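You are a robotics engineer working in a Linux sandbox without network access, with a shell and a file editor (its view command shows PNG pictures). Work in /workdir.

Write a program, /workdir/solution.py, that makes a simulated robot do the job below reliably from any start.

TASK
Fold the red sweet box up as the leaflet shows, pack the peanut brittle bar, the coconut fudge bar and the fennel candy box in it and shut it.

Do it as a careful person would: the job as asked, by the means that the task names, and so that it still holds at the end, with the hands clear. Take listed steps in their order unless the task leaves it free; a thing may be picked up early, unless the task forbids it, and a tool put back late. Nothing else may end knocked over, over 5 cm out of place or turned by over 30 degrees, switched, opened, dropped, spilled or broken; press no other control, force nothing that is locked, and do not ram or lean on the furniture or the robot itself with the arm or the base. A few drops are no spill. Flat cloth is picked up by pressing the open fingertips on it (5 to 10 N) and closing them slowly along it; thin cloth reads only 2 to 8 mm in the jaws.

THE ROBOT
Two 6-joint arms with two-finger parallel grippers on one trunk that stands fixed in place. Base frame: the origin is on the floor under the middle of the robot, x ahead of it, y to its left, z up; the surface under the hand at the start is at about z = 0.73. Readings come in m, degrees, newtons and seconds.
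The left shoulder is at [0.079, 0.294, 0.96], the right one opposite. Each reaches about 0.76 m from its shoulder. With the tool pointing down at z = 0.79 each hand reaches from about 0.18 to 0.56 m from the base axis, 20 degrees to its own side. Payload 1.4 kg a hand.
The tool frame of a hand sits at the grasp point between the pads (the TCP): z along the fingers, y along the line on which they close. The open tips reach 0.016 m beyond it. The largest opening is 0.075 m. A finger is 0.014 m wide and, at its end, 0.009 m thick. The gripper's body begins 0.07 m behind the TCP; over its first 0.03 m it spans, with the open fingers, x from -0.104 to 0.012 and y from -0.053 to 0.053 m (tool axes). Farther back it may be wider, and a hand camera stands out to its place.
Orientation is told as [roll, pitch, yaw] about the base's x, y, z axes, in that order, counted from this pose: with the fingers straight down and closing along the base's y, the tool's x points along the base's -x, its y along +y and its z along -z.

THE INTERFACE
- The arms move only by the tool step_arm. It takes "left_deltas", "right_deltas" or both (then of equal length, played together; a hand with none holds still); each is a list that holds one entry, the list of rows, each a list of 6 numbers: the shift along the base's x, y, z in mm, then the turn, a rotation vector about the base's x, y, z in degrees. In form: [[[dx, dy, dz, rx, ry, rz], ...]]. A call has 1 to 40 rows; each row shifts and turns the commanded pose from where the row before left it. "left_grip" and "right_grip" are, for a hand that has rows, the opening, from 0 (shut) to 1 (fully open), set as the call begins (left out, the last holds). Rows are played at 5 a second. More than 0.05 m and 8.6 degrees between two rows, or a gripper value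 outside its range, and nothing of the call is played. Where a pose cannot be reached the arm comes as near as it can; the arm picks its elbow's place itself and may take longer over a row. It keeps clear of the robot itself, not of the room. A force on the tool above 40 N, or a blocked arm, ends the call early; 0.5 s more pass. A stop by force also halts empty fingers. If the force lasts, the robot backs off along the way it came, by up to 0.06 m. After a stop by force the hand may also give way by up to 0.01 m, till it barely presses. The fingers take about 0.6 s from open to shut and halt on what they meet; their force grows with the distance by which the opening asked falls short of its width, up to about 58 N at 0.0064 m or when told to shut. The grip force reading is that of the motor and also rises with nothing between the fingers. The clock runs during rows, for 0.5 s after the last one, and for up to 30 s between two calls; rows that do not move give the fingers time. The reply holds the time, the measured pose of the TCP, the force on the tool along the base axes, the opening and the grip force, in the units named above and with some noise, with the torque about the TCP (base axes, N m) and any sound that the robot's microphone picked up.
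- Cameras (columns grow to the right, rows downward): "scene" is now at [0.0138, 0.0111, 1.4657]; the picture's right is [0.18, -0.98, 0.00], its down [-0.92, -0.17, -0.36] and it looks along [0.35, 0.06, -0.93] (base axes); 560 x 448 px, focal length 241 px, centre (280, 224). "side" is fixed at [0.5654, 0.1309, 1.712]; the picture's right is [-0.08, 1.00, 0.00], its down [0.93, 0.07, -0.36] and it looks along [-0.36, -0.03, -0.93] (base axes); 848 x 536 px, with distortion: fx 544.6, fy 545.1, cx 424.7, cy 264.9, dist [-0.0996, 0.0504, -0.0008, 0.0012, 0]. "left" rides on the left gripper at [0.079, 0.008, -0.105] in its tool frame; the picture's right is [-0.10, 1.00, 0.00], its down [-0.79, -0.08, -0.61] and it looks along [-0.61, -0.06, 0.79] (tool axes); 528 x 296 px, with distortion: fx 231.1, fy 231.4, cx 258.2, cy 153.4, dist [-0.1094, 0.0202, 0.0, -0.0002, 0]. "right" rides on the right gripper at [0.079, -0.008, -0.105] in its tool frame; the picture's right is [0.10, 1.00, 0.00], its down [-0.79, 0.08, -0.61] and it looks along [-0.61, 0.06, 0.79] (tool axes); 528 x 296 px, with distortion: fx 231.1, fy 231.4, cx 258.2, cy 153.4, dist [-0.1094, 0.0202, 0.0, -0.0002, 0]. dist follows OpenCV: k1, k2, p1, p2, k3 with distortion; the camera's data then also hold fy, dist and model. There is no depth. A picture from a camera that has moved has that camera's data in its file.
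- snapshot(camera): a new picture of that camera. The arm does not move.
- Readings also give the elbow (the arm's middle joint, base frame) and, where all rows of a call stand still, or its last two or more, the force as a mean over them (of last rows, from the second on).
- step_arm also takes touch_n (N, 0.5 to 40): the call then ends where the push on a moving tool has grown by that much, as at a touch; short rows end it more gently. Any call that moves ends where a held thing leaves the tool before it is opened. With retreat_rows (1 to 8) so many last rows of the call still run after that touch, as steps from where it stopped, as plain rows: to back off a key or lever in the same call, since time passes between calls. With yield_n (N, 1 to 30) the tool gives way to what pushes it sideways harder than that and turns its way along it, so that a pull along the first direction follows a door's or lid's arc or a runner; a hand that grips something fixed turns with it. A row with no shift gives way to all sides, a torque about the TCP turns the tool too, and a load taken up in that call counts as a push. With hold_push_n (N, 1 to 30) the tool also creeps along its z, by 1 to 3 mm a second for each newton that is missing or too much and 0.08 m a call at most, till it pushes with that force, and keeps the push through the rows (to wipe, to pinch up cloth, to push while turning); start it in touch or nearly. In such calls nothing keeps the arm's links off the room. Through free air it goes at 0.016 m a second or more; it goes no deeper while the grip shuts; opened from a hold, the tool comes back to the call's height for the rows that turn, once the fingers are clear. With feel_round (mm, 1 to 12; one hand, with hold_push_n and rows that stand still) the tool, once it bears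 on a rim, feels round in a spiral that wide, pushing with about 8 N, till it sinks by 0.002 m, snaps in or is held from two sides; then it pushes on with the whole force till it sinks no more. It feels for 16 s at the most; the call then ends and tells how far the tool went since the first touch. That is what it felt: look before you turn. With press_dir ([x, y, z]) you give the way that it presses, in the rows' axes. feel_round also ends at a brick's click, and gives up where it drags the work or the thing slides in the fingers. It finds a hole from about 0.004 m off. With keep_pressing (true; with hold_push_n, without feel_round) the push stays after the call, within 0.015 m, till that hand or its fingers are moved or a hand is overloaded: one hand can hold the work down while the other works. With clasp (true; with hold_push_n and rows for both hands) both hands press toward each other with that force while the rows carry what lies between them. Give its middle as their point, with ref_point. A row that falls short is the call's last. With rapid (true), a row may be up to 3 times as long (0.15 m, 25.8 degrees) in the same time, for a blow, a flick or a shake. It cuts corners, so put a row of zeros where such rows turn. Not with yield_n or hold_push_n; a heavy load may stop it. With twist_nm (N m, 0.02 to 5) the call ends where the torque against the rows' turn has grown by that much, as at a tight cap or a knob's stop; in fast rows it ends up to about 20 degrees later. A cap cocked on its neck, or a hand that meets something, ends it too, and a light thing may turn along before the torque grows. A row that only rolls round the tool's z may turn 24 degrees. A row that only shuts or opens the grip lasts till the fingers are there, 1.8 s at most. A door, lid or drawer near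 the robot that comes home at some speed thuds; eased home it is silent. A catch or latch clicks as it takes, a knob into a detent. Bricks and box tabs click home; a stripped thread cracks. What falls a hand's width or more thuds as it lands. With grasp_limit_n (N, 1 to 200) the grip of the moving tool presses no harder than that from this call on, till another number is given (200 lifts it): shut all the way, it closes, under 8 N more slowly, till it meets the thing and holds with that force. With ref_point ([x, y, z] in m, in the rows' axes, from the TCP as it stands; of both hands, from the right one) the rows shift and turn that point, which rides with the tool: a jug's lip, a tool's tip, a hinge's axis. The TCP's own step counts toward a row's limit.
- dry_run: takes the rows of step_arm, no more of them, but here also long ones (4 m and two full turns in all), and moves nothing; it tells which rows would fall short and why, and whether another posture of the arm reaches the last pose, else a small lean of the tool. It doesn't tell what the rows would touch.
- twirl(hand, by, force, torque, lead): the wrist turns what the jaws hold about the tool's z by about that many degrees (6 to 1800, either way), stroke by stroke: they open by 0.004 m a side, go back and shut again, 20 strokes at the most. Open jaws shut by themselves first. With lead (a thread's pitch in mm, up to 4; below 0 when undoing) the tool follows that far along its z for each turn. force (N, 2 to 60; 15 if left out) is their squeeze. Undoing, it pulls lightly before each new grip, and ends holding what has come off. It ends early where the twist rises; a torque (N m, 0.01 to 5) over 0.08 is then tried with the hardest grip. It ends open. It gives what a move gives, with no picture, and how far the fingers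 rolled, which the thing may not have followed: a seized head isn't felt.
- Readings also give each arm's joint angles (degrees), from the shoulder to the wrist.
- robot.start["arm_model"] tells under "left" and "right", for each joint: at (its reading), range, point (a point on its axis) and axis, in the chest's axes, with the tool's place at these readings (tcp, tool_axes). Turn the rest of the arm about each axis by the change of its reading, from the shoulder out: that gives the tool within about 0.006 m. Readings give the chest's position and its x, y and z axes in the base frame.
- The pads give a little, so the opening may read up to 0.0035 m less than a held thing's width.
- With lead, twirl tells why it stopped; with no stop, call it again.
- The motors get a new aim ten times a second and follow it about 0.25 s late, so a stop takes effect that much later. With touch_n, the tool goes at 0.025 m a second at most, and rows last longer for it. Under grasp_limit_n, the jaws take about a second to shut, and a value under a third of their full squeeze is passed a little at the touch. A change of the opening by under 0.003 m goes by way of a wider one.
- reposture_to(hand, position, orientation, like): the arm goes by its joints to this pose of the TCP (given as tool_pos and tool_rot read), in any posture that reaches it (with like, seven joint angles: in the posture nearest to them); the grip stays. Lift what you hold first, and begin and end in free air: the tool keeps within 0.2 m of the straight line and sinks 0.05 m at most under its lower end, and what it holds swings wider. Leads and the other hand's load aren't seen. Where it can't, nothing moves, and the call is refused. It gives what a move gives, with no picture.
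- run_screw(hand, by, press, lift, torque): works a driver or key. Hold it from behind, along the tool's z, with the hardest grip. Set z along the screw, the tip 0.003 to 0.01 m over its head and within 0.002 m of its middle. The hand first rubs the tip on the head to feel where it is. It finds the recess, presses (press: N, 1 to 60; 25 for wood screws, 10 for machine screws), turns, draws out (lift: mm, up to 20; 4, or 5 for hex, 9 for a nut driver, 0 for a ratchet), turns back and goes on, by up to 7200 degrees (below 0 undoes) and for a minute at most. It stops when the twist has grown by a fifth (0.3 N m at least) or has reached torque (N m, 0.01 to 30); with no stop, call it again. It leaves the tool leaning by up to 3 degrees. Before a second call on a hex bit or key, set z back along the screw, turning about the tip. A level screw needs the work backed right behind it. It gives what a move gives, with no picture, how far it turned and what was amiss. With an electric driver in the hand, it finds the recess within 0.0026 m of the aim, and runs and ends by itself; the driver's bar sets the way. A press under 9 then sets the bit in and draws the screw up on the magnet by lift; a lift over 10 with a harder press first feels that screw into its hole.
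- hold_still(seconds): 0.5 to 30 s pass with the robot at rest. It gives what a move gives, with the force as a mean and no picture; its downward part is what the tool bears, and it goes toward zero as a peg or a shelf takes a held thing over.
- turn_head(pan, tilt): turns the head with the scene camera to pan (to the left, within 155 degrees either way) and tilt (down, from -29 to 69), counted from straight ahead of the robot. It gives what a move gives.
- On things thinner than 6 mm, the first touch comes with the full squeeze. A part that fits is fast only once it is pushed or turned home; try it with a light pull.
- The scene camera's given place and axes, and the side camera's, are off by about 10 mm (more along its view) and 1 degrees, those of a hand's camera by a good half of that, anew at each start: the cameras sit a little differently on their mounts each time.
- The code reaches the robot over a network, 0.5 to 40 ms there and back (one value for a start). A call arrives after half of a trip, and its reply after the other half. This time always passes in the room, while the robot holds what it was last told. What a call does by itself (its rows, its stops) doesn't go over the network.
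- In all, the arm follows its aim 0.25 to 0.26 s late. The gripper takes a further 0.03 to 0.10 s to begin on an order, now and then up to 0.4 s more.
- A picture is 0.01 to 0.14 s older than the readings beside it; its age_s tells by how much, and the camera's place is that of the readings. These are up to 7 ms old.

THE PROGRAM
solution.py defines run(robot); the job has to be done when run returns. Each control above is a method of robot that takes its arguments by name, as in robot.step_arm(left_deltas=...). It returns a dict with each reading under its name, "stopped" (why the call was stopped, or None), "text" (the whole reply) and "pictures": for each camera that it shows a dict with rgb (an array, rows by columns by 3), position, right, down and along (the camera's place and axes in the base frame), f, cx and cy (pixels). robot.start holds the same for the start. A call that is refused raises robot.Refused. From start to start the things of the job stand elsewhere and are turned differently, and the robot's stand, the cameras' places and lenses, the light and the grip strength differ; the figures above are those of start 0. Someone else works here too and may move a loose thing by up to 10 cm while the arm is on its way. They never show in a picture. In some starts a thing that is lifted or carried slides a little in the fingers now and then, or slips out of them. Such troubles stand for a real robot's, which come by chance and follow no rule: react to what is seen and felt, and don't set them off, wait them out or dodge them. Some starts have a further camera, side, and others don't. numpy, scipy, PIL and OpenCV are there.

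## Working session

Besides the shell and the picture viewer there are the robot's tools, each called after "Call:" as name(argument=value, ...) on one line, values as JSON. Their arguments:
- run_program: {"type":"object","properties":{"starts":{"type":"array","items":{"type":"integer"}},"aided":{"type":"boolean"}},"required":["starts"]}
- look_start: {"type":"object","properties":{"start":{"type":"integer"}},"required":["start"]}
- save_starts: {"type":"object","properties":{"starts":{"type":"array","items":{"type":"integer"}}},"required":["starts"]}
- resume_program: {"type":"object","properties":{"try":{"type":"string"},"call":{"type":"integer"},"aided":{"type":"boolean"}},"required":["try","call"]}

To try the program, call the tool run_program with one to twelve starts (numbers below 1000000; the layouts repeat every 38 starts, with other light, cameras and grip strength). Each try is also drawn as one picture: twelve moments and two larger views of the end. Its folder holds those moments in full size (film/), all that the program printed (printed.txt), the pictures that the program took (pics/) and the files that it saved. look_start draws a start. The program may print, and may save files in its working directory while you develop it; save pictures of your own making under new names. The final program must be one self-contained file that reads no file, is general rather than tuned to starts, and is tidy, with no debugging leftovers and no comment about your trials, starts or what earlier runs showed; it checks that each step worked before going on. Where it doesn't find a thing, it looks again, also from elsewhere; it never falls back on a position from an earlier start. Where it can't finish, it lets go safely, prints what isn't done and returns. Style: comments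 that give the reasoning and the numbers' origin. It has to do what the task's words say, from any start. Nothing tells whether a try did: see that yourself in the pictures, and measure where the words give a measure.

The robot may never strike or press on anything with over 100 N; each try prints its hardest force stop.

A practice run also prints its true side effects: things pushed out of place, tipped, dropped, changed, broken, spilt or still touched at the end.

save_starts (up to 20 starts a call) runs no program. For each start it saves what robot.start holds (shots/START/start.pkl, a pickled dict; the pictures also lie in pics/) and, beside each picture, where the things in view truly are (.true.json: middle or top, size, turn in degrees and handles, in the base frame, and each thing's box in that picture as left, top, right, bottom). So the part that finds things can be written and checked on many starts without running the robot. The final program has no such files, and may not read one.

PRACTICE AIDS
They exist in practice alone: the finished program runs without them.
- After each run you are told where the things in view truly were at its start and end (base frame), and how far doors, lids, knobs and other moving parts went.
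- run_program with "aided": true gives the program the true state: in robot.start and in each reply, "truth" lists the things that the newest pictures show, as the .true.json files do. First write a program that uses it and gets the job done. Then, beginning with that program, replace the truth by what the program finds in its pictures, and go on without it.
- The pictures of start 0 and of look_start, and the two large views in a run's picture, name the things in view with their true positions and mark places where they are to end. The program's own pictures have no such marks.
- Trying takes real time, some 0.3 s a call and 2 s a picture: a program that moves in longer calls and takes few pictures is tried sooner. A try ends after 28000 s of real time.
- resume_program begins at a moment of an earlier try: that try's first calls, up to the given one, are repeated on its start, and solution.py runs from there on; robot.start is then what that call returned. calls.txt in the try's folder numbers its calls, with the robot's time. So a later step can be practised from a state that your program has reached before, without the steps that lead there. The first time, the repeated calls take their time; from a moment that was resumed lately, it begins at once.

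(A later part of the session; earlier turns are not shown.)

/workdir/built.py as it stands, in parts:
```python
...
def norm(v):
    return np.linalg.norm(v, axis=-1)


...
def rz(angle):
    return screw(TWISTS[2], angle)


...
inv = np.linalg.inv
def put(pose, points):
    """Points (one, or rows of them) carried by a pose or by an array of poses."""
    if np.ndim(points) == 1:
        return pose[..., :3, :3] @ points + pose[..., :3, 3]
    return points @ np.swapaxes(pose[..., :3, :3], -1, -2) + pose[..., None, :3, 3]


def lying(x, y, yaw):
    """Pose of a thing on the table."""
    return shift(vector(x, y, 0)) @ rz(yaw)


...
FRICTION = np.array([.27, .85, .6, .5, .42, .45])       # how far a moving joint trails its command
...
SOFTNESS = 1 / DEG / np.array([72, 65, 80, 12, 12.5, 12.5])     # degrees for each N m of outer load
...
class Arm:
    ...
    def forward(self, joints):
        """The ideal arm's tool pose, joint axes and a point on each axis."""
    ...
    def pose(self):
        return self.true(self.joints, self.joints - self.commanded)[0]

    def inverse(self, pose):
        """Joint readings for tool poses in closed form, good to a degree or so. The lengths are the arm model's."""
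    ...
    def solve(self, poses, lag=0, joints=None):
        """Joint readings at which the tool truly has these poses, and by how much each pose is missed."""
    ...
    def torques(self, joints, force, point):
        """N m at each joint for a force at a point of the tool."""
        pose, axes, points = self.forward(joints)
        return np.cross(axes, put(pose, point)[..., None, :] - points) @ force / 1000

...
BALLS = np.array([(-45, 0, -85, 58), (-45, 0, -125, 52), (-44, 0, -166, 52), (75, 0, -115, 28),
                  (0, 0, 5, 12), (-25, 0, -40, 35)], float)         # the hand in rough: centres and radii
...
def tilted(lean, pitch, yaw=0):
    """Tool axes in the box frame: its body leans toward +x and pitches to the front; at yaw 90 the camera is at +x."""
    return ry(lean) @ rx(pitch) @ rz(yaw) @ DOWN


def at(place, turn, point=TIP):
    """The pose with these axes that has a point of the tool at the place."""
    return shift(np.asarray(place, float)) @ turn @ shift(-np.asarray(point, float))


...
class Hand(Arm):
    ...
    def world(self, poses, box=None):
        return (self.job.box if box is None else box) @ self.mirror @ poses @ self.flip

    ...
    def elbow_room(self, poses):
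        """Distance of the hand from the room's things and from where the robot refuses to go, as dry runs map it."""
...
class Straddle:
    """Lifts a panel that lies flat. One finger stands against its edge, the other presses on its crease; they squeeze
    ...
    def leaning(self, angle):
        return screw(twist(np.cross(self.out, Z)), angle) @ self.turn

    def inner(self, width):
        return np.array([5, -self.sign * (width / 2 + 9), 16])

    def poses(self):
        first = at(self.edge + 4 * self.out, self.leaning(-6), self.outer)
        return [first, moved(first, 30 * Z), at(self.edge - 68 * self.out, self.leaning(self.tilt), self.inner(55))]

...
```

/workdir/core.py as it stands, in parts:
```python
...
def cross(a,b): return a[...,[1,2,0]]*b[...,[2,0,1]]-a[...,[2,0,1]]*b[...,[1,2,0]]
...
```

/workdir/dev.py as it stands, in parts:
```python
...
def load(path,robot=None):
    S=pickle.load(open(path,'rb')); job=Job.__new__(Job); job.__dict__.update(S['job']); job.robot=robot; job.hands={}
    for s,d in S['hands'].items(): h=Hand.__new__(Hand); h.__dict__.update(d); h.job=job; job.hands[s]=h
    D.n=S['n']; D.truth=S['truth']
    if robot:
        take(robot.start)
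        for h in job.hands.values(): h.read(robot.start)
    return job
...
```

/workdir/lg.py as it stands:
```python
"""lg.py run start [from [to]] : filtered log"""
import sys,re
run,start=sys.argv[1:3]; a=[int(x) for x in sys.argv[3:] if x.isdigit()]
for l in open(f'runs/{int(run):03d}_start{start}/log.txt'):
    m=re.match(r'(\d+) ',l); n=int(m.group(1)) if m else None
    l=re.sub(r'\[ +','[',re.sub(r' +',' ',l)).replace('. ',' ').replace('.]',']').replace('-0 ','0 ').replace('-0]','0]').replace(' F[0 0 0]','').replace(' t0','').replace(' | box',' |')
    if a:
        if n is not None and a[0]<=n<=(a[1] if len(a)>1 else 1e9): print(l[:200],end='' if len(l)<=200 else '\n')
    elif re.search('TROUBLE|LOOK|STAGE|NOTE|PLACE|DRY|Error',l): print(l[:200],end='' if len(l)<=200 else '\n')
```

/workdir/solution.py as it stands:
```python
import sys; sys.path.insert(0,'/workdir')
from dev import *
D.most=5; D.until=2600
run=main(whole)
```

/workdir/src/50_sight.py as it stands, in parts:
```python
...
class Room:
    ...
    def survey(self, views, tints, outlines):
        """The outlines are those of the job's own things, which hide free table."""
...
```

```bash
cd /workdir && cp -r src src_092; for s in 3 9 6 14 16 28 0 31 2 5; do echo "== $s"; grep -E "TROUBLE|WRONG|NOTE [a-zA-Z]" runs/092_start$s/log.txt | cut -c1-230; done
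```

```text
== 3
123 225s NOTE stopped in row 1 (right hand): the force on the tool passed its limit at 40 N (the readings are from after the stop); the commanded pose is now the measured one {'stopped in row 1 (right hand)': 'the force on the too
123 225s TROUBLE Trouble('stopped in row 1 (right hand): the force on the tool passed its limit at 40 N (the readings are from after the stop); the commanded pose is now the measured one') ['counted:128', 'fold_front:1926', 'play:
220 401s NOTE stopped in row 1 (right hand): the force on the tool passed its limit at 40 N (the readings are from after the stop); the commanded pose is now the measured one {'stopped in row 1 (right hand)': 'the force on the too
220 401s TROUBLE Trouble('stopped in row 1 (right hand): the force on the tool passed its limit at 40 N (the readings are from after the stop); the commanded pose is now the measured one') ['counted:128', 'fold_back:1942', 'play:1
233 417s TROUBLE Blocked('the left arm cannot reach') ['counted:128', 'fold_back:1941', 'arrange:1547', 'hold:1515', 'approach:665', 'travel:614']
238 424s TROUBLE Blocked('the left arm cannot reach') ['counted:128', 'fold_back:1941', 'arrange:1547', 'hold:1515', 'approach:665', 'travel:614']
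243 431s TROUBLE Blocked('the left arm cannot reach') ['counted:128', 'fold_back:1941', 'arrange:1547', 'hold:1515', 'approach:665', 'travel:614']
248 437s TROUBLE Blocked('the left arm cannot reach') ['counted:128', 'fold_back:1941', 'arrange:1547', 'hold:1515', 'approach:665', 'travel:614']
== 9
275 473s TROUBLE Trouble('the jaws missed the peanut brittle bar') ['counted:128', 'fold_back:1944', 'arrange:1544', 'make_way:1757', 'set_aside:1741', 'transfer:1698']
284 488s TROUBLE Blocked('the left arm cannot reach') ['counted:128', 'fold_back:1944', 'arrange:1545', 'bring:1535', 'hold:1515', 'approach:665', 'travel:614']
291 502s TROUBLE Blocked('the left arm cannot reach') ['counted:128', 'fold_back:1944', 'arrange:1545', 'bring:1535', 'hold:1515', 'approach:665', 'travel:614']
298 516s TROUBLE Blocked('the left arm cannot reach') ['counted:128', 'fold_back:1944', 'arrange:1545', 'bring:1535', 'hold:1515', 'approach:665', 'travel:614']
== 6
366 682s TROUBLE Trouble('the peanut brittle bar has moved') ['counted:128', 'fold_ear:1968', 'arrange:1544', 'make_way:1757', 'set_aside:1741', 'transfer:1691']
462 840s TROUBLE Trouble('the left hand fell short') ['counted:128', 'fold_side:2135', 'crease_side:2030', 'play:1855', 'move:553', 'go:536']
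475 855s TROUBLE Trouble('the left arm did not arrive') ['look:1302', 'clear_way:682', 'park:678', 'travel:632']
485 866s LOOK 1v 194 0.90 0.003 cpu4.8  [367.1 -13.1  -0. ] err [-0.6 -0.2  0.5] {'front ear': 39} WRONG
494 889s LOOK 1v 222 0.82 0.005 cpu1.9  [366.1 -13.1  -0. ] err [0.2 0.8 0.2] {'front ear': 39} WRONG
502 910s TROUBLE Trouble('the left hand fell short') ['counted:128', 'fold_side:2135', 'crease_side:2030', 'play:1853', 'move:553', 'go:536']
514 925s TROUBLE Trouble('the left arm did not arrive') ['look:1302', 'clear_way:682', 'park:678', 'travel:632']
521 932s LOOK 1v 198 0.95 0.001 cpu3.9  [340.1  37.9   6. ] err [ 0.1  0.3 -0.6] {'front ear': 38, 'left inner': -10} WRONG
532 954s LOOK 1v 198 0.79 0.007 cpu1.2  [344.1  38.9  -6. ] err [-1.1  0.4  0.3] {'front ear': 38} WRONG
540 975s TROUBLE Trouble('the left hand fell short') ['counted:128', 'fold_side:2135', 'crease_side:2030', 'play:1853', 'move:553', 'go:536']
== 14
385 714s TROUBLE Trouble('the left hand fell short') ['counted:128', 'fold_side:2135', 'crease_side:2030', 'play:1853', 'move:553', 'go:536']
397 728s TROUBLE Trouble('the left arm did not arrive') ['look:1302', 'clear_way:682', 'park:678', 'travel:632']
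438 801s TROUBLE Trouble('the left hand fell short') ['counted:128', 'fold_side:2135', 'crease_side:2030', 'play:1853', 'move:553', 'go:536']
450 815s TROUBLE Trouble('the left arm did not arrive') ['look:1302', 'clear_way:682', 'park:678', 'travel:632']
476 858s TROUBLE Trouble('the left hand fell short') ['counted:128', 'fold_side:2135', 'crease_side:2030', 'play:1853', 'move:553', 'go:536']
487 872s TROUBLE Trouble('the left arm did not arrive') ['look:1302', 'clear_way:682', 'park:678', 'travel:632']
== 16
95 146s TROUBLE Blocked('the left hand finds no clear way') ['counted:128', 'fold_front:1924', 'lay_out:1637', 'make_way:1757', 'set_aside:1741', 'transfer:1701', 'travel:636']
119 179s TROUBLE Blocked('the left hand finds no clear way') ['counted:128', 'fold_front:1924', 'lay_out:1637', 'make_way:1757', 'set_aside:1741', 'transfer:1701', 'travel:636']
140 212s TROUBLE Blocked('the left hand finds no clear way') ['counted:128', 'fold_front:1924', 'lay_out:1637', 'make_way:1757', 'set_aside:1741', 'transfer:1701', 'travel:636']
161 240s TROUBLE Blocked('the left hand finds no clear way') ['counted:128', 'fold_front:1924', 'lay_out:1637', 'make_way:1757', 'set_aside:1741', 'transfer:1701', 'travel:636']
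347 613s TROUBLE Trouble('the right arm cannot reach') ['counted:128', 'fold_ear:1972', 'move:553', 'go:531', 'rows:400']
582 1074s NOTE stopped in row 2 (left hand): the held thing left the tool; the commanded pose is now the measured one {'stopped in row 2 (left hand)': 'the held thing left the tool; the commanded pose is now the measured one'}
585 1078s NOTE stopped in row 3 (left hand): the held thing left the tool; the commanded pose is now the measured one {'stopped in row 3 (left hand)': 'the held thing left the tool; the commanded pose is now the measured one'}
600 1107s TROUBLE Trouble('the right hand fell short') ['counted:128', 'fold_side:2135', 'crease_side:2027', 'arrange:1545', 'bring:1536', 'carry:1499', 'go:536']
== 28
159 259s TROUBLE Trouble('the box does not look as it should') ['look:1319']
191 365s TROUBLE Trouble('the box does not look as it should') ['look:1319']
241 494s LOOK 3v 384 0.77 0.010 cpu6.1  [ 267.9 -175.3  268. ] err [ 0.6 -1.   0.1] {'top': -13} WRONG
263 563s LOOK 4v 476 0.67 0.014 cpu12.5  [ 259.8 -172.3  -81.7] err [-0.3 -0.6 -0.2] {'inner': -48} WRONG
284 624s LOOK 4v 489 0.66 0.012 cpu10.6  [ 257.7 -158.4  -80.6] err [-0.  -0.4  0. ] {'inner': -48} WRONG
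304 672s LOOK 1v 189 0.82 0.005 cpu0.7  [ 258.7 -161.4  -79.9] err [ 0.7 -0.4  0. ] {'outer': 13} WRONG
313 689s LOOK 1v 183 0.79 0.006 cpu0.7  [ 259.8 -162.3  -79.4] err [ 0.9 -0.4 -0.4] {'outer': 14} WRONG
322 706s LOOK 1v 198 0.74 0.009 cpu1.3  [ 261.8 -168.3  -78.5] err [ 0.6 -0.1 -0.1] {'outer': 12} WRONG
383 843s TROUBLE Trouble('the box does not look as it should') ['look:1319']
415 943s TROUBLE Trouble('the box does not look as it should') ['look:1319']
447 1055s TROUBLE Trouble('the box does not look as it should') ['look:1319']
470 1117s LOOK 4v 458 0.75 0.014 cpu2.0  [ 261.8 -168.3  -78.5] err [-0.2 -0.   0.2] {'outer': 12, 'top': -13} WRONG
481 1117s TROUBLE Blocked('the right hand finds no clear way') ['counted:128', 'fold_front:1924', 'lay_out:1635', 'shove:1620', 'travel:636']
== 0
32 33s TROUBLE Trouble('the right hand fell short') ['counted:128', 'survey:1181', 'snap_from:694', 'travel:630', 'go:536']
80 86s TROUBLE Trouble('the right hand fell short') ['counted:128', 'survey:1181', 'snap_from:694', 'travel:630', 'go:536']
193 215s TROUBLE Blocked('the left hand finds no clear way') ['counted:128', 'fold_front:1924', 'lay_out:1635', 'shove:1617', 'make_way:1757', 'set_aside:1741', 'transfer:1687', 'travel:636']
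213 229s TROUBLE Blocked('the left hand finds no clear way') ['counted:128', 'fold_front:1924', 'lay_out:1635', 'shove:1617', 'make_way:1757', 'set_aside:1741', 'transfer:1687', 'travel:636']
360 570s TROUBLE Trouble('neither hand can carry the box') ['counted:128', 'fold_back:1941', 'arrange:1545', 'bring:1534']
365 578s TROUBLE Trouble('neither hand can carry the box') ['counted:128', 'fold_back:1941', 'arrange:1545', 'bring:1534']
== 31
200 412s TROUBLE Trouble('neither hand can carry the box') ['counted:128', 'fold_back:1941', 'arrange:1545', 'bring:1534']
205 422s TROUBLE Trouble('neither hand can carry the box') ['counted:128', 'fold_back:1941', 'arrange:1545', 'bring:1534']
219 447s TROUBLE Trouble('neither hand can carry the box') ['counted:128', 'fold_back:1941', 'arrange:1545', 'bring:1534']
224 458s TROUBLE Trouble('neither hand can carry the box') ['counted:128', 'fold_back:1941', 'arrange:1545', 'bring:1534']
229 464s TROUBLE Trouble('neither hand can carry the box') ['counted:128', 'fold_back:1941', 'arrange:1545', 'bring:1534']
234 470s TROUBLE Trouble('neither hand can carry the box') ['counted:128', 'fold_back:1941', 'arrange:1545', 'bring:1534']
== 2
348 647s TROUBLE Trouble('the left arm did not arrive') ['counted:128', 'fold_ear:1970', 'approach:665', 'travel:632']
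528 1023s NOTE stopped in row 3 (left hand): the held thing left the tool; the commanded pose is now the measured one {'stopped in row 3 (left hand)': 'the held thing left the tool; the commanded pose is now the measured one'}
533 1031s NOTE stopped in row 3 (left hand): the held thing left the tool; the commanded pose is now the measured one {'stopped in row 3 (left hand)': 'the held thing left the tool; the commanded pose is now the measured one'}
576 1108s TROUBLE Trouble('the right hand fell short') ['counted:128', 'fold_side:2135', 'crease_side:2030', 'play:1853', 'move:553', 'go:536']
588 1123s TROUBLE Trouble('the right arm did not arrive') ['look:1302', 'clear_way:682', 'park:678', 'travel:632']
614 1164s TROUBLE Trouble('the right hand fell short') ['counted:128', 'fold_side:2135', 'crease_side:2030', 'play:1853', 'move:553', 'go:536']
626 1179s TROUBLE Trouble('the right arm did not arrive') ['look:1302', 'clear_way:682', 'park:678', 'travel:632']
716 1361s NOTE stopped in row 3 (right hand): the held thing left the tool; the commanded pose is now the measured one {'stopped in row 3 (right hand)': 'the held thing left the tool; the commanded pose is now the measured one'}
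720 1366s NOTE stopped in row 3 (right hand): the held thing left the tool; the commanded pose is now the measured one {'stopped in row 3 (right hand)': 'the held thing left the tool; the commanded pose is now the measured one'}
955 1748s LOOK 2v 339 0.76 0.003 cpu10.0  [342.7 -34.1  -5.2] err [ 0.8 -0.8 -0.2] {'lid': 44, 'flap': 31} WRONG
958 1761s LOOK 3v 456 0.75 0.001 cpu4.3  [342.7 -34.1  -5.2] err [ 1.  -1.5 -0.2] {'lid': 36, 'flap': 31} WRONG
== 5
172 294s TROUBLE Trouble('the right arm cannot reach') ['counted:128', 'fold_front:1931', 'overfold:1914', 'bend:1416', 'move:553', 'go:531', 'rows:400']
687 1327s NOTE stopped in row 3 (right hand): the held thing left the tool; the commanded pose is now the measured one {'stopped in row 3 (right hand)': 'the held thing left the tool; the commanded pose is now the measured one'}
691 1332s NOTE stopped in row 3 (right hand): the held thing left the tool; the commanded pose is now the measured one {'stopped in row 3 (right hand)': 'the held thing left the tool; the commanded pose is now the measured one'}
875 1622s LOOK 2v 285 0.64 0.005 cpu5.4  [382.3  18.2   4.6] err [ 0.9  9.6 -0.3] {'front': -10, 'wing': -4, 'left wing': -100} WRONG
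944 1743s LOOK 2v 332 0.84 0.003 cpu11.1  [395.3  14.1   4.6] err [2.  0.1 0.3] {'lid': 23, 'flap': -28} WRONG
947 1756s LOOK 3v 426 0.79 0.003 cpu5.9  [395.3  14.1   4.6] err [ 1.5 -0.1  0.3] {'lid': 23, 'flap': -28} WRONG
```

```bash
cd /workdir && grep -E "NOTE  " runs/092_start{6,14,2,0,16}/log.txt | cut -c1-330 | grep -v -E "heard|'sound" | head -20; python3 lg.py 92 14 372 398
```

```text
runs/092_start6/log.txt:462 840s NOTE  {'left hand out of reach, approached as far as the arm can': 'row 9 (row 9: the arm would meet the other arm; short by 0.006 m and 2.0 degrees)'}
runs/092_start6/log.txt:465 843s NOTE  {'left hand out of reach, approached as far as the arm can': 'row 1 (row 1: the arm would meet the other arm; short by 0.018 m and 1.0 degrees)'}
runs/092_start6/log.txt:468 846s NOTE  {'left hand out of reach, approached as far as the arm can': 'row 1 (row 1: the arm would meet the other arm; short by 0.021 m and 2.0 degrees)'}
runs/092_start6/log.txt:469 847s NOTE  {'right hand out of reach, approached as far as the arm can': 'row 1 (row 1: the arm would meet the other arm; short by 0.023 m and 5.0 degrees)'}
runs/092_start6/log.txt:502 910s NOTE  {'left hand out of reach, approached as far as the arm can': "row 1 (row 1: the arm would meet the robot's body; short by 0.023 m and 4.0 degrees)"}
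runs/092_start6/log.txt:505 913s NOTE  {'left hand out of reach, approached as far as the arm can': "row 1 (row 1: the arm would meet the robot's body; short by 0.016 m and 0.0 degrees)"}
runs/092_start6/log.txt:508 916s NOTE  {'left hand out of reach, approached as far as the arm can': "row 1 (row 1: the arm would meet the robot's body; short by 0.015 m and 1.0 degrees)"}
runs/092_start6/log.txt:540 975s NOTE  {'left hand out of reach, approached as far as the arm can': "row 1 (row 1: the arm would meet the robot's body; short by 0.015 m and 3.0 degrees)"}
runs/092_start14/log.txt:385 714s NOTE  {'left hand out of reach, approached as far as the arm can': "row 1 (row 1: the arm would meet the robot's body; short by 0.012 m and 2.0 degrees)"}
runs/092_start14/log.txt:388 717s NOTE  {'left hand out of reach, approached as far as the arm can': "row 1 (row 1: the arm would meet the robot's body; short by 0.013 m and 1.0 degrees)"}
runs/092_start14/log.txt:391 720s NOTE  {'left hand out of reach, approached as far as the arm can': "row 1 (row 1: the arm would meet the robot's body; short by 0.018 m and 0.0 degrees)"}
runs/092_start14/log.txt:438 801s NOTE  {'left hand out of reach, approached as far as the arm can': "row 1 (row 1: the arm would meet the robot's body; short by 0.01 m and 2.0 degrees)"}
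runs/092_start14/log.txt:441 804s NOTE  {'left hand out of reach, approached as far as the arm can': "row 1 (row 1: the arm would meet the robot's body; short by 0.013 m and 1.0 degrees)"}
runs/092_start14/log.txt:444 806s NOTE  {'left hand out of reach, approached as far as the arm can': "row 1 (row 1: the arm would meet the robot's body; short by 0.015 m and 1.0 degrees)"}
runs/092_start14/log.txt:476 858s NOTE  {'left hand out of reach, approached as far as the arm can': "row 1 (row 1: the arm would meet the robot's body; short by 0.01 m and 2.0 degrees)"}
runs/092_start14/log.txt:478 860s NOTE  {'left hand out of reach, approached as far as the arm can': "row 1 (row 1: the arm would meet the robot's body; short by 0.007 m and 1.0 degrees)"}
runs/092_start14/log.txt:481 863s NOTE  {'left hand out of reach, approached as far as the arm can': "row 1 (row 1: the arm would meet the robot's body; short by 0.016 m and 1.0 degrees)"}
runs/092_start2/log.txt:576 1108s NOTE  {'right hand out of reach, approached as far as the arm can': "row 1 (row 1: the arm would meet the robot's body; short by 0.005 m and 1.0 degrees)"}
runs/092_start2/log.txt:579 1111s NOTE  {'right hand out of reach, approached as far as the arm can': "row 1 (row 1: the arm would meet the robot's body; short by 0.013 m and 1.0 degrees)"}
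runs/092_start2/log.txt:582 1114s NOTE  {'right hand out of reach, approached as far as the arm can': "row 1 (row 1: the arm would meet the robot's body; short by 0.015 m and 0.0 degrees)"}
372 688s carry:1499 r [48 -57 43] err[1 -5 -2][-1 0 0] F[0 0 -2] w2.5 |[5.4 4.9 -5.3]
373 689s carry:1503 r [49 -60 43] err[0 -2 -2][0 -1 0] F[0 0 -2] w2.5 |[1.2 -2.4 0.2]
374 690s arrange:1548 r [50 -59 43] err[2 -1 -2][0 -1 0] F[0 0 -8] w2.5 |[1.2 -2.4 0.2]
376 698s travel:630 l [102 47 256] err[0 0 3][0 0 0] w74.6 |[1.2 -2.4 0.5]
377 698s LOOK 1v 231 0.82 0.001 cpu1.3 [367.1 -82.4 0.8] err [-0.8 0.8 -0.2] {'front ear': -4} 
379 707s travel:630 l [197 -7 33] err[1 0 -3][0 0 0] w74.6 |[0.8 -0.8 -0.1]
380 709s play:1842 l [197 -9 7] err[1 -2 -1][0 0 0] w74.6 |[0.8 -0.8 -0.1]
381 710s play:1843 l [234 -16 1] err[1 -2 1][0 0 0] F[0 0 -0.5] w74.6 |[0.8 -0.8 -0.1]
382 710s play:1844 l [231 -16 1] err[3 -2 1][0 -1 0] F[-0.5 0 -0.5] w74.6 |[0.8 -0.8 -0.1]
383 712s play:1845 l [183 -10 4] err[3 0 2][0 -1 0] F[0 0 -14] w74.3 |[0.8 -0.8 -0.1]
384 713s play:1846 l [182 -10 4] err[2 0 2][0 -1 0] F[0 0 -14] w71.5 |[0.8 -0.8 -0.1]
385 714s NOTE {'left hand out of reach, approached as far as the arm can': "row 1 (row 1: the arm would meet the robot's body; short by 0.012 m and 2.0 degrees)"}
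385 714s PRINT trouble: the left hand fell short
385 714s TROUBLE Trouble('the left hand fell short') ['counted:128', 'fold_side:2135', 'crease_side:2030', 'play:1853', 'move:553', 'go:536']
386 715s retreat:657 l [198 -12 -1] err[1 -1 -1][0 0 0] w71.3 |[0.8 -0.8 -0.1]
387 716s retreat:658 l [198 -10 2] err[0 1 2][0 0 0] w74.8 |[0.8 -0.8 -0.1]
388 717s NOTE {'left hand out of reach, approached as far as the arm can': "row 1 (row 1: the arm would meet the robot's body; short by 0.013 m and 1.0 degrees)"}
388 717s PRINT while backing off: the left hand fell short
389 718s retreat:657 l [197 -12 2] err[-1 0 0][0 0 0] w74.8 |[0.8 -0.8 -0.1]
390 719s retreat:658 l [199 -12 2] err[1 0 0][0 0 0] w74.8 |[0.8 -0.8 -0.1]
391 720s NOTE {'left hand out of reach, approached as far as the arm can': "row 1 (row 1: the arm would meet the robot's body; short by 0.018 m and 0.0 degrees)"}
391 720s PRINT while backing off: the left hand fell short
392 720s retreat:657 r [50 -58 43] err[2 -2 -3][0 -1 0] w2.5 |[0.8 -0.8 -0.1]
393 722s retreat:658 r [47 -55 46] err[-1 2 0][0 0 0] w26.6 |[0.8 -0.8 -0.1]
394 723s retreat:662 r [85 -54 98] err[1 2 2][0 0 0] w26.6 |[0.8 -0.8 -0.1]
397 728s travel:630 l [472 -134 181] err[50 -61 -34][-11 -8 5] w75.1 back=74 |[-48.3 -10.1 1.2]
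397 728s PRINT trouble: the left arm did not arrive
397 728s TROUBLE Trouble('the left arm did not arrive') ['look:1302', 'clear_way:682', 'park:678', 'travel:632']
```

```bash
cd /workdir && ls runs/092_start14 | head; sed -n 383,389p runs/092_start14/calls.txt | cut -c1-400; for s in 2 5 6 14 16; do echo "== $s"; python3 lg.py 92 $s 1 2000 | grep -B9 -A1 -E "play:1853|crease_side:2030', 'play:1853" | grep -E "LOOK|play:1853|TROUBLE" | cut -c1-130; done; cat runs/090_start3/printed.txt | head -5; ls t4[0-3].py; grep -l dry_run t*.py
```

```text
calls.txt
film
film.png
log.txt
looks
pics
printed.txt
solution.py
st
views
383 711.6 s step_arm
384 713.3 s step_arm
385 714.0 s step_arm
386 714.7 s step_arm
387 716.1 s step_arm
388 716.8 s step_arm
389 717.5 s step_arm
== 2
115 206s LOOK 1v 227 0.88 0.001 cpu0.1 [515.5 -138.9 -61.8] err [1 0.8 0.3] {} 
123 226s play:1853 r [14 -45 4] err[0 -1 1][0 -1 0] F[0 0 -18] w68.9 |[-1 -0.7 -0.3]
132 238s LOOK 2v 518 0.86 0.000 cpu0.6 [515.5 -138.9 -61.2] err [0.8 -1.2 -0.1] {} 
140 258s play:1853 r [15 -48 5] err[0 -2 2][0 -1 0] F[0 0 -18] w64.6 |[-0.4 -0.1 -0.5]
195 364s LOOK 1v 200 0.95 0.001 cpu0.1 [451.3 -144.5 -31.3] err [0.9 1.9 0.3] {} 
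203 375s play:1853 r [102 43 4] err[1 2 1][0 -1 0] F[0 0 -18] w66.9 |[-0.9 -1.8 -0.3]
222 406s play:1853 r [102 42 4] err[1 3 1][0 -1 0] F[0 0 -18] w67.3 |[0 0.6 -0.4]
446 829s play:1853 l [151 -10 3] err[0 -3 0][-1 -1 0] F[0 0 -18] w68.0 |[-0.3 0.5 -0.4]
568 1090s LOOK 1v 205 0.82 0.000 cpu0.1 [382.7 -38 -1.2] err [1.4 -0.1 0.4] {} 
576 1108s TROUBLE Trouble('the right hand fell short') ['counted:128', 'fold_side:2135', 'crease_side:2030', 'play:1853', 'move:55
606 1147s LOOK 1v 187 0.75 0.001 cpu0.1 [375.6 -38.8 -1.2] err [1.8 -2.6 1.2] {} 
614 1164s TROUBLE Trouble('the right hand fell short') ['counted:128', 'fold_side:2135', 'crease_side:2030', 'play:1853', 'move:55
644 1201s LOOK 1v 173 0.85 0.006 cpu2.2 [375.7 -37.8 -0.2] err [2 -1.4 0.3] {} 
652 1221s play:1853 r [150 -7 0] err[0 -4 -3][-1 -1 -1] F[0 0 -18] w67.9 |[-2 1.4 0 ]
== 5
145 234s LOOK 1v 221 0.90 0.001 cpu0.2 [542.8 -178 -62.4] err [0.6 0.4 0.1] {} 
153 254s play:1853 r [16 -42 7] err[1 1 4][0 0 0] F[0 0 -18] w71.6 |[-0.6 -0.4 0 ]
247 435s LOOK 1v 201 0.95 0.003 cpu0.1 [494 -152.6 -24 ] err [0.9 1.2 0.2] {} 
255 452s play:1853 r [103 44 6] err[0 3 3][0 -1 0] F[0 0 -18] w63.4 |[-0.9 -1.2 -0.2]
274 488s play:1853 r [103 39 6] err[0 1 3][0 -1 0] F[0 0 -18] w71.0 |[-0.1 0.4 -0.2]
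482 880s play:1853 l [147 -10 1] err[0 -3 -2][-1 -1 0] F[0 0 -18] w69.7 |[0.4 1.1 -0.3]
585 1102s LOOK 1v 207 0.86 0.001 cpu0.8 [396.2 5.1 5.6] err [-1.5 -1.1 0 ] {} 
593 1119s play:1853 r [148 -2 3] err[0 -1 0][0 -1 0] F[0 0 -18] w72.7 |[1.5 1.1 -0.5]
612 1155s play:1853 r [149 -15 2] err[1 -4 -1][-1 -1 0] F[0 0 -18] w73.1 |[-0.1 0.3 -0.2]
== 6
104 178s LOOK 2v 409 0.86 0.007 cpu0.1 [448 -119.1 -27.2] err [0.6 -0.4 0.2] {} 
112 196s play:1853 r [18 -45 3] err[2 -1 0][-1 -1 0] F[0 0 -18] w70.6 |[-0.2 -0.5 0 ]
133 233s LOOK 1v 246 0.83 0.000 cpu0.1 [451 -105.2 -30 ] err [1.6 -1.4 -0.5] {} 
143 254s play:1853 r [14 -41 3] err[2 -1 0][-1 -1 0] F[0 0 -18] w71.9 |[-1.6 1.4 0.2]
201 359s LOOK 1v 179 0.97 0.001 cpu0.1 [433 -105.1 -36.5] err [0.3 0.3 0 ] {} 
209 374s play:1853 r [102 42 4] err[1 2 1][0 -1 0] F[0 0 -18] w67.3 |[-0.3 -0.3 -0.1]
228 414s play:1853 r [102 40 4] err[1 2 1][0 -1 0] F[0 0 -18] w68.8 |[-0.5 1 0 ]
461 838s play:1853 l [141 -15 1] err[-3 -4 -2][-1 0 0] F[0 0 -18] w72.0 |[-0.6 0.1 0 ]
494 889s LOOK 1v 222 0.82 0.005 cpu1.9 [366.1 -13.1 0 ] err [0.2 0.8 0.2] {'front ear': 39} WRONG
502 910s TROUBLE Trouble('the left hand fell short') ['counted:128', 'fold_side:2135', 'crease_side:2030', 'play:1853', 'move:553'
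532 954s LOOK 1v 198 0.79 0.007 cpu1.2 [344.1 38.9 -6 ] err [-1.1 0.4 0.3] {'front ear': 38} WRONG
540 975s TROUBLE Trouble('the left hand fell short') ['counted:128', 'fold_side:2135', 'crease_side:2030', 'play:1853', 'move:553'
== 14
116 193s LOOK 1v 193 0.92 0.001 cpu0.1 [449.9 -162.6 -29.2] err [-0.8 0.7 0.4] {} 
124 210s play:1853 r [21 -41 3] err[2 -1 0][-1 -1 0] F[0 0 -18] w73.4 |[0.8 -0.7 -0.1]
178 316s LOOK 1v 172 0.90 0.000 cpu0.1 [453.9 -163.6 -30.5] err [-0.5 0.3 0.4] {} 
186 332s play:1853 r [101 41 4] err[1 1 1][0 -2 0] F[0 0 -18] w70.2 |[0.5 -0.3 -0.4]
205 368s play:1853 r [102 42 4] err[0 1 1][0 -1 0] F[0 0 -18] w67.5 |[0.2 -1 -0.2]
377 698s LOOK 1v 231 0.82 0.001 cpu1.3 [367.1 -82.4 0.8] err [-0.8 0.8 -0.2] {'front ear': -4} 
385 714s TROUBLE Trouble('the left hand fell short') ['counted:128', 'fold_side:2135', 'crease_side:2030', 'play:1853', 'move:553'
430 785s LOOK 1v 212 0.83 0.001 cpu1.7 [366.3 -38.4 0.8] err [0.7 0.7 -0.3] {'front ear': -5, 'back ear': -4} 
438 801s TROUBLE Trouble('the left hand fell short') ['counted:128', 'fold_side:2135', 'crease_side:2030', 'play:1853', 'move:553'
468 844s LOOK 1v 196 0.85 0.000 cpu0.8 [367.4 0.6 -0.2] err [1.4 -0.8 -0.6] {'front ear': -5} 
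476 858s TROUBLE Trouble('the left hand fell short') ['counted:128', 'fold_side:2135', 'crease_side:2030', 'play:1853', 'move:553'
== 16
169 253s LOOK 1v 195 0.82 0.006 cpu0.6 [450.1 167.5 43.5] err [0.6 -0.4 0.1] {} 
177 267s play:1853 l [18 -47 3] err[2 -1 0][0 -1 0] F[0 0 -18] w67.2 |[-0.6 -1 0.1]
186 283s LOOK 2v 439 0.85 0.002 cpu0.3 [448.1 165.5 43.5] err [0.8 0 -0.1] {} 
194 298s play:1853 l [14 -43 4] err[0 0 1][0 -1 0] F[0 0 -18] w69.0 |[-0.8 0 0.3]
249 416s LOOK 1v 228 0.94 0.000 cpu0.1 [488.3 102.6 31.2] err [-0.2 -0.2 0 ] {} 
257 433s play:1853 l [100 44 4] err[0 1 1][0 -1 0] F[0 0 -18] w67.0 |[0.2 0.2 0 ]
276 466s play:1853 l [100 44 4] err[0 1 1][0 -1 0] F[0 0 -18] w65.2 |[-1.6 0 -0.1]
490 883s LOOK 1v 199 0.90 0.000 cpu2.0 [522.4 58.7 11.1] err [0.8 0.7 0.1] {} 
498 895s play:1853 l [147 -9 2] err[1 -3 -1][-1 -1 0] F[0 0 -18] w70.5 Linner=0 |[-0.8 -0.7 -0.1]
{'stopped': None, 'text': 'every row is in reach', 'every row is in reach': '', 'pictures': {}}
{'stopped': None, 'text': "right hand would fall short: row 2, 3 (row 2: the arm would meet the robot's body; short by 0.063 m and 0.0 degrees; another posture of the arm reaches the last pose)", 'right hand would fall short': "row 2, 3 (row 2: the arm would meet the robot's body; short by 0.063 m and 0.0 degrees; another posture of the arm reaches the last pose)", 'pictures': {}}
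343 100.08460426330566
calls 1 clock 2 real 102 cpu 4
t40.py
t41.py
t42.py
t43.py
```

```bash
cd /workdir && cat runs/090_start3/solution.py | head -50; cat > t52.py <<'E'
from t35 import *
np.set_printoptions(precision=0,suppress=True)
for st,side,(x,y,d),ok in ((14,-1,(367,-82,1),0),(14,-1,(367,1,0),0),(6,-1,(366,-13,0),0),(2,1,(383,-38,-1),0),(2,1,(376,-38,0),1),(5,1,(396,5,6),1)):
    job=load(glob.glob(f'runs/092_start{st}/st/*survey.pkl')[0]); h=job.hands[side]; job.box=lying(x,y,d-90)
    S=Straddle((228.4,-15),X,rz(-5)@tilted(0,25),44); inner=S.inner(71)
    for F in (0,14,18):
        p=h.world(at((150,-10,3),S.leaning(-2.5),inner)); q=h.solve(p)[0]
        load_=SOFTNESS*h.torques(q,-F*Z,put(h.flip,inner)); c=h.forward(q+load_)[0]
        print(st,ok,F,q+load_,put(c,BALLS[:,:3])[[0,2,3]].ravel(),h.elbow_room(c).round())
E
python3 t52.py
```

```text
import sys; sys.path.insert(0,'/workdir')
from dev import *
def f(robot):
    job=Job(robot); R,L=job.hands[RIGHT],job.hands[LEFT]
    L.travel(L.upright(vector(290,340,215)))
    r=robot.dry_run(right_deltas=[[[0,0,20,0,0,0]]]); print({k:v for k,v in r.items()})
    r=robot.dry_run(right_deltas=[[[-100,0,-50,0,0,0],[-100,0,-80,0,0,0],[200,0,130,0,0,0]]]); print({k:v for k,v in r.items()})
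    rng=np.random.default_rng(0); out=[]; t=time.time()
    while len(out)<500 and time.time()-t<100:
        q=rng.uniform(np.maximum(R.low+3,(-180,-90,25,-90,0,-120)),R.high-3); P=R.forward(q)[0]; p=P[:3,3]
        if not(100<p[0]<500 and -400<p[1]<250 and 0<p[2]<350 and P[2,2]<-.3): continue
        if R.elbow_room(P)<-25 and rng.random()<.9: continue
        path=ramp(R.joints,q,30); C=np.concatenate([[R.command],R.forward(path)[0]])
        r=robot.dry_run(right_deltas=[difference(C[1:],C[:-1]).tolist()])
        out.append((path,r))
    pickle.dump((out,state(job)),open('dry.pkl','wb')); print(len(out),time.time()-t)
run=main(f)
14 0 0 [ 35.  29. 130.   3. 104.  40.] [351. 121. 111. 318. 119. 185. 229. 105.  92.] 37.0
14 0 14 [ 35.  33. 132.   8. 105.  39.] [321. 143.  79. 300. 131. 156. 198. 131.  77.] 9.0
14 0 18 [ 35.  34. 133.  10. 106.  39.] [312. 150.  71. 295. 135. 149. 189. 139.  75.] 3.0
14 0 0 [ 21.  24. 140.  -5.  98.  25.] [354. 202. 110. 322. 202. 184. 232. 189.  91.] 39.0
14 0 14 [ 21.  27. 142.  -0. 100.  24.] [323. 217.  83. 303. 209. 161. 200. 206.  83.] 8.0
14 0 18 [ 21.  29. 143.   1. 101.  24.] [313. 222.  77. 297. 211. 156. 190. 211.  82.] 0.0
6 0 0 [ 25.  22. 140. -11. 101.  28.] [360. 176. 123. 318. 178. 192. 241. 165.  89.] 48.0
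6 0 14 [ 25.  27. 143.  -4. 102.  26.] [323. 196.  88. 297. 189. 165. 200. 189.  79.] 10.0
6 0 18 [ 25.  28. 143.  -2. 103.  26.] [312. 202.  80. 290. 192. 158. 188. 196.  78.] 1.0
2 0 0 [ 14.  23. 142.  -9.  93.  21.] [ 364. -232.  114.  329. -235.  187.  243. -215.   92.] 51.0
2 0 14 [ 14.  26. 144.  -3.  96.  20.] [ 330. -244.   85.  309. -240.  163.  207. -229.   84.] 16.0
2 0 18 [ 14.  28. 144.  -2.  97.  19.] [ 320. -248.   78.  303. -242.  157.  197. -234.   83.] 6.0
2 1 0 [ 14.  22. 142.  -9.  93.  20.] [ 361. -232.  114.  326. -236.  187.  240. -217.   92.] 47.0
2 1 14 [ 14.  26. 145.  -4.  96.  19.] [ 327. -245.   86.  306. -241.  164.  204. -232.   84.] 12.0
2 1 18 [ 14.  27. 145.  -2.  97.  18.] [ 317. -248.   79.  300. -242.  158.  194. -236.   84.] 3.0
5 1 0 [ 18.  32. 125.   5.  95.  20.] [ 406. -195.  104.  379. -196.  180.  283. -190.   94.] 90.0
5 1 14 [ 18.  37. 127.   8.  98.  19.] [ 376. -208.   72.  361. -202.  151.  253. -205.   80.] 61.0
5 1 18 [ 18.  38. 127.   9.  98.  18.] [ 367. -212.   64.  355. -204.  144.  244. -209.   77.] 53.0
```

```bash
cd /workdir && python3 lg.py 92 3 114 130 | cut -c1-170; python3 lg.py 92 3 196 234 | cut -c1-170
```

```text
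114 212s travel:630 r [17 -91 35] err[-1 1 0][0 0 0] w74.6 |[0.4 0.1 -0.1]
115 214s play:1842 r [18 -92 6] err[1 0 -1][0 0 0] w74.6 |[0.4 0.1 -0.1]
116 215s play:1843 r [27 -129 1] err[1 -1 1][0 0 0] F[0 0 -0.5] w74.5 |[0.4 0.1 -0.1]
117 216s play:1844 r [28 -124 1] err[2 -1 1][0 0 1] F[0 0.5 -0.5] w74.6 |[0.4 0.1 -0.1]
118 217s play:1845 r [21 -78 1] err[0 -2 -1][-1 -1 0] F[0 0 -14] w74.5 |[0.4 0.1 -0.1]
119 218s play:1846 r [22 -78 1] err[0 -2 -1][-1 -1 0] F[0 0 -14] w72.7 |[0.4 0.1 -0.1]
120 220s play:1853 r [20 -44 1] err[2 -1 -2][-1 -1 0] F[0 0 -18] w70.5 |[0.4 0.1 -0.1]
121 222s play:1855 r [18 -39 -9] err[0 9 -12][0 0 0] F[0 0 -18] w50.4 front=10 |[0.5 -1.3 0.1]
123 225s NOTE stopped in row 1 (right hand): the force on the tool passed its limit at 40 N (the readings are from after the stop); the commanded pose is now the measured
123 225s PRINT trouble: stopped in row 1 (right hand): the force on the tool passed its limit at 40 N (the readings are from after the stop); the commanded pose is now th
123 225s TROUBLE Trouble('stopped in row 1 (right hand): the force on the tool passed its limit at 40 N (the readings are from after the stop); the commanded pose is now 
124 226s retreat:657 r [21 -61 10] err[0 1 0][0 0 0] w0.0 |[3 -7.6 0.1]
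125 227s retreat:658 r [21 -69 18] err[0 -7 9][-2 -1 -1] w25.7 |[3 -7.6 0.1]
126 229s retreat:662 r [35 -25 52] err[1 2 -6][1 0 0] w26.1 |[3.6 -5.4 0.2]
130 236s travel:630 r [179 43 80] err[1 2 2][0 0 0] w75.1 |[3.6 -5.4 0 ]
196 361s travel:630 r [106 90 33] err[1 1 -1][0 0 0] w74.9 |[-1 -0.7 -0.1]
197 363s play:1842 r [105 89 5] err[0 1 -2][0 0 0] w74.9 |[-1 -0.7 -0.1]
198 364s play:1843 r [118 125 0] err[1 1 0][0 0 0] F[0 0 -0.5] w74.9 |[-1 -0.7 -0.1]
199 365s play:1844 r [117 123 1] err[0 4 1][0 0 0] F[0 -0.5 -0.5] w74.9 |[-1 -0.7 -0.1]
200 366s play:1845 r [108 78 1] err[0 5 -1][1 0 0] F[0 0 -14] w74.8 |[-1 -0.7 -0.1]
201 372s play:1846 r [108 77 1] err[0 4 -1][1 0 0] F[0 0 -14] w70.6 |[-1 -0.7 0 ]
202 373s play:1853 r [103 44 2] err[0 1 -1][0 -1 0] F[0 0 -18] w66.7 |[-1 -0.7 -0.1]
203 376s play:1855 r [106 48 -6] err[4 0 -9][0 -1 1] F[0 0 -18] w58.3 back=43 backear=21 |[-1 -0.7 -0.1]
205 380s play:1859 r [106 87 46] err[0 6 3][1 0 0] w74.9 back=12 backear=6 |[-1 -0.7 -0.1]
206 382s play:1860 r [107 98 52] err[1 2 -2][0 0 0] w74.9 lid=-2 |[-1 -0.7 0.1]
208 386s travel:630 r [91 -10 92] err[0 2 1][0 0 0] w74.9 |[-1 -0.7 0.1]
211 390s travel:630 r [139 -29 113] err[1 3 -2][0 0 0] w74.9 |[-1 -0.7 0.1]
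212 390s LOOK 2v 369 0.96 0.001 cpu0.3 [420.8 -167.9 -36.7] err [0.4 1.4 -0.1] {} 
212 390s TRY fold_back() 2
212 390s PLACE [421.7 -169.1 -36.8] ['right', 'left'] [12]
213 393s arrange:1548 l [49 -58 43] err[-1 -1 -3][0 0 0] F[0 0 -8] w2.6 |[-0.4 -1.4 0.1]
215 396s travel:630 r [106 89 33] err[1 2 -2][0 0 0] w74.9 |[-0.4 -1.4 0.2]
216 398s play:1842 r [106 89 5] err[1 2 -1][0 0 0] w74.9 back=9 wing=-2 |[-0.4 -1.4 0.2]
217 398s play:1843 r [118 124 1] err[1 2 1][0 0 0] F[0 0 -0.5] w74.9 |[-0.4 -1.4 0.2]
218 399s play:1844 r [118 123 0] err[1 5 0][1 0 0] F[0 -0.5 -0.5] w74.9 |[-0.4 -1.4 0.2]
219 400s play:1845 r [109 77 1] err[1 6 -1][1 0 0] F[0 0 -14] w74.4 |[-0.4 -1.4 0.1]
220 401s NOTE stopped in row 1 (right hand): the force on the tool passed its limit at 40 N (the readings are from after the stop); the commanded pose is now the measured
220 401s PRINT trouble: stopped in row 1 (right hand): the force on the tool passed its limit at 40 N (the readings are from after the stop); the commanded pose is now th
220 401s TROUBLE Trouble('stopped in row 1 (right hand): the force on the tool passed its limit at 40 N (the readings are from after the stop); the commanded pose is now 
221 402s retreat:657 r [106 85 2] err[0 0 0][0 0 0] w71.7 |[-0.4 -1.4 0.2]
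222 403s retreat:658 r [106 87 2] err[1 2 0][0 0 0] w74.7 |[-0.4 -1.4 0.1]
223 405s retreat:662 r [114 85 64] err[0 0 -2][0 0 0] w74.8 back=12 |[-0.4 -1.4 0.1]
225 406s retreat:657 l [49 -58 43] err[0 0 0][0 0 0] w2.6 |[-0.4 -1.4 0.1]
226 408s retreat:658 l [49 -59 42] err[1 0 0][0 0 0] w26.7 base=9 |[-0.1 -0.7 0.1] t9
227 409s retreat:662 l [85 -59 93] err[1 -2 0][0 0 0] w26.7 front=86 base=12 |[-1 -1.9 -0.1] t12
230 413s travel:630 r [217 -2 217] err[1 1 2][0 0 0] w74.8 |[-1 -1.9 -0.1] t12
232 417s travel:630 l [122 -12 105] err[2 -2 -2][-1 0 0] w74.7 |[-1 -1.9 -0.3] t12
233 417s LOOK 1v 231 0.89 0.001 cpu0.2 [420.8 -167.2 -37.1] err [0.1 0.4 0.5] {} 
233 417s TRY fold_back() 3
233 417s PLACE [421 -167.5 -36.6] ['right', 'left'] [12]
233 417s PRINT trouble: the left arm cannot reach
233 417s TROUBLE Blocked('the left arm cannot reach') ['counted:128', 'fold_back:1941', 'arrange:1547', 'hold:1515', 'approach:665', 'travel:614']
```

```bash
cd /workdir && cat > t52.py <<'E'
from t35 import *
np.set_printoptions(precision=0,suppress=True)
B_=Straddle((117,120),Y,rz(-10.7)@tilted(10,0,90),48); F_=Straddle((22,-124),-Y,rz(5)@tilted(15,0,90),48)
for st,side,(x,y,d),S in ((3,1,(422,-169,-37),B_),(3,1,(450,-165,-35),F_),(2,1,(451,-144,-31),B_),(5,1,(494,-153,-24),B_),(5,1,(543,-178,-62),F_),(16,-1,(488,103,31),B_),(6,1,(433,-105,-36),B_)):
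    job=load(glob.glob(f'runs/092_start{st}/st/*survey.pkl')[0]); h=job.hands[side]; job.box=lying(x,y,d-90)
    for p in S.poses()[::2]:
        q=h.inverse(h.world(p)); pose,axes,points=h.forward(q); J=np.concatenate([np.cross(axes,pose[:3,3]-points)/1000,axes],-1)
        M=inv(J)[:3]*(FRICTION/SOFTNESS); print(st,q,norm(np.abs(M).sum(1)).round(),np.abs(M).sum(1))
E
python3 t52.py; python3 lg.py 92 3 100 113 | grep LOOK; grep -n "force" runs/092_start3/log.txt | sed -n 1,1p | cut -c230-900
```

```text
3 [ -1.  42. 101.  32.  80. -42.] 9.0 [8. 2. 3.]
3 [ 19.  31. 149. -44. 122. -40.] 9.0 [5. 4. 6.]
3 [ 33.  31. 121.  10.  89. -27.] 9.0 [6. 5. 4.]
3 [ 11.  62.  73.  70.  45. -53.] 11.0 [11.  2.  3.]
2 [  3.  48.  89.  40.  77. -43.] 9.0 [9. 1. 3.]
2 [ 19.  33. 143. -41. 116. -43.] 8.0 [6. 3. 5.]
5 [  2.  69.  50.  67.  80. -49.] 17.0 [17.  1.  3.]
5 [ 13.  41. 127. -30. 108. -52.] 8.0 [6. 3. 4.]
5 [27. 56. 76. 40. 94. -5.] 11.0 [10.  6.  3.]
5 [  7.  73.  51.  65.  39. -17.] 17.0 [17.  2.  2.]
16 [  7.  59.  68.  50.  78. -40.] 12.0 [12.  2.  3.]
16 [ 23.  39. 127. -29. 119. -41.] 8.0 [6. 4. 4.]
6 [  8.  46.  93.  37.  81. -37.] 9.0 [9. 2. 3.]
6 [ 29.  34. 137. -29. 129. -34.] 9.0 [5. 5. 5.]
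103 188s LOOK 1v 200 0.96 0.003 cpu0.1 [400.9 -123.9 -24 ] err [0.4 0.6 0 ] {} 
112 206s LOOK 1v 236 0.91 0.000 cpu0.9 [459.8 -151 -48.1] err [-0.4 -0.1 0 ] {} 
 tool passed its limit at 40 N (the readings are from after the stop); the commanded pose is now the measured one'}
```

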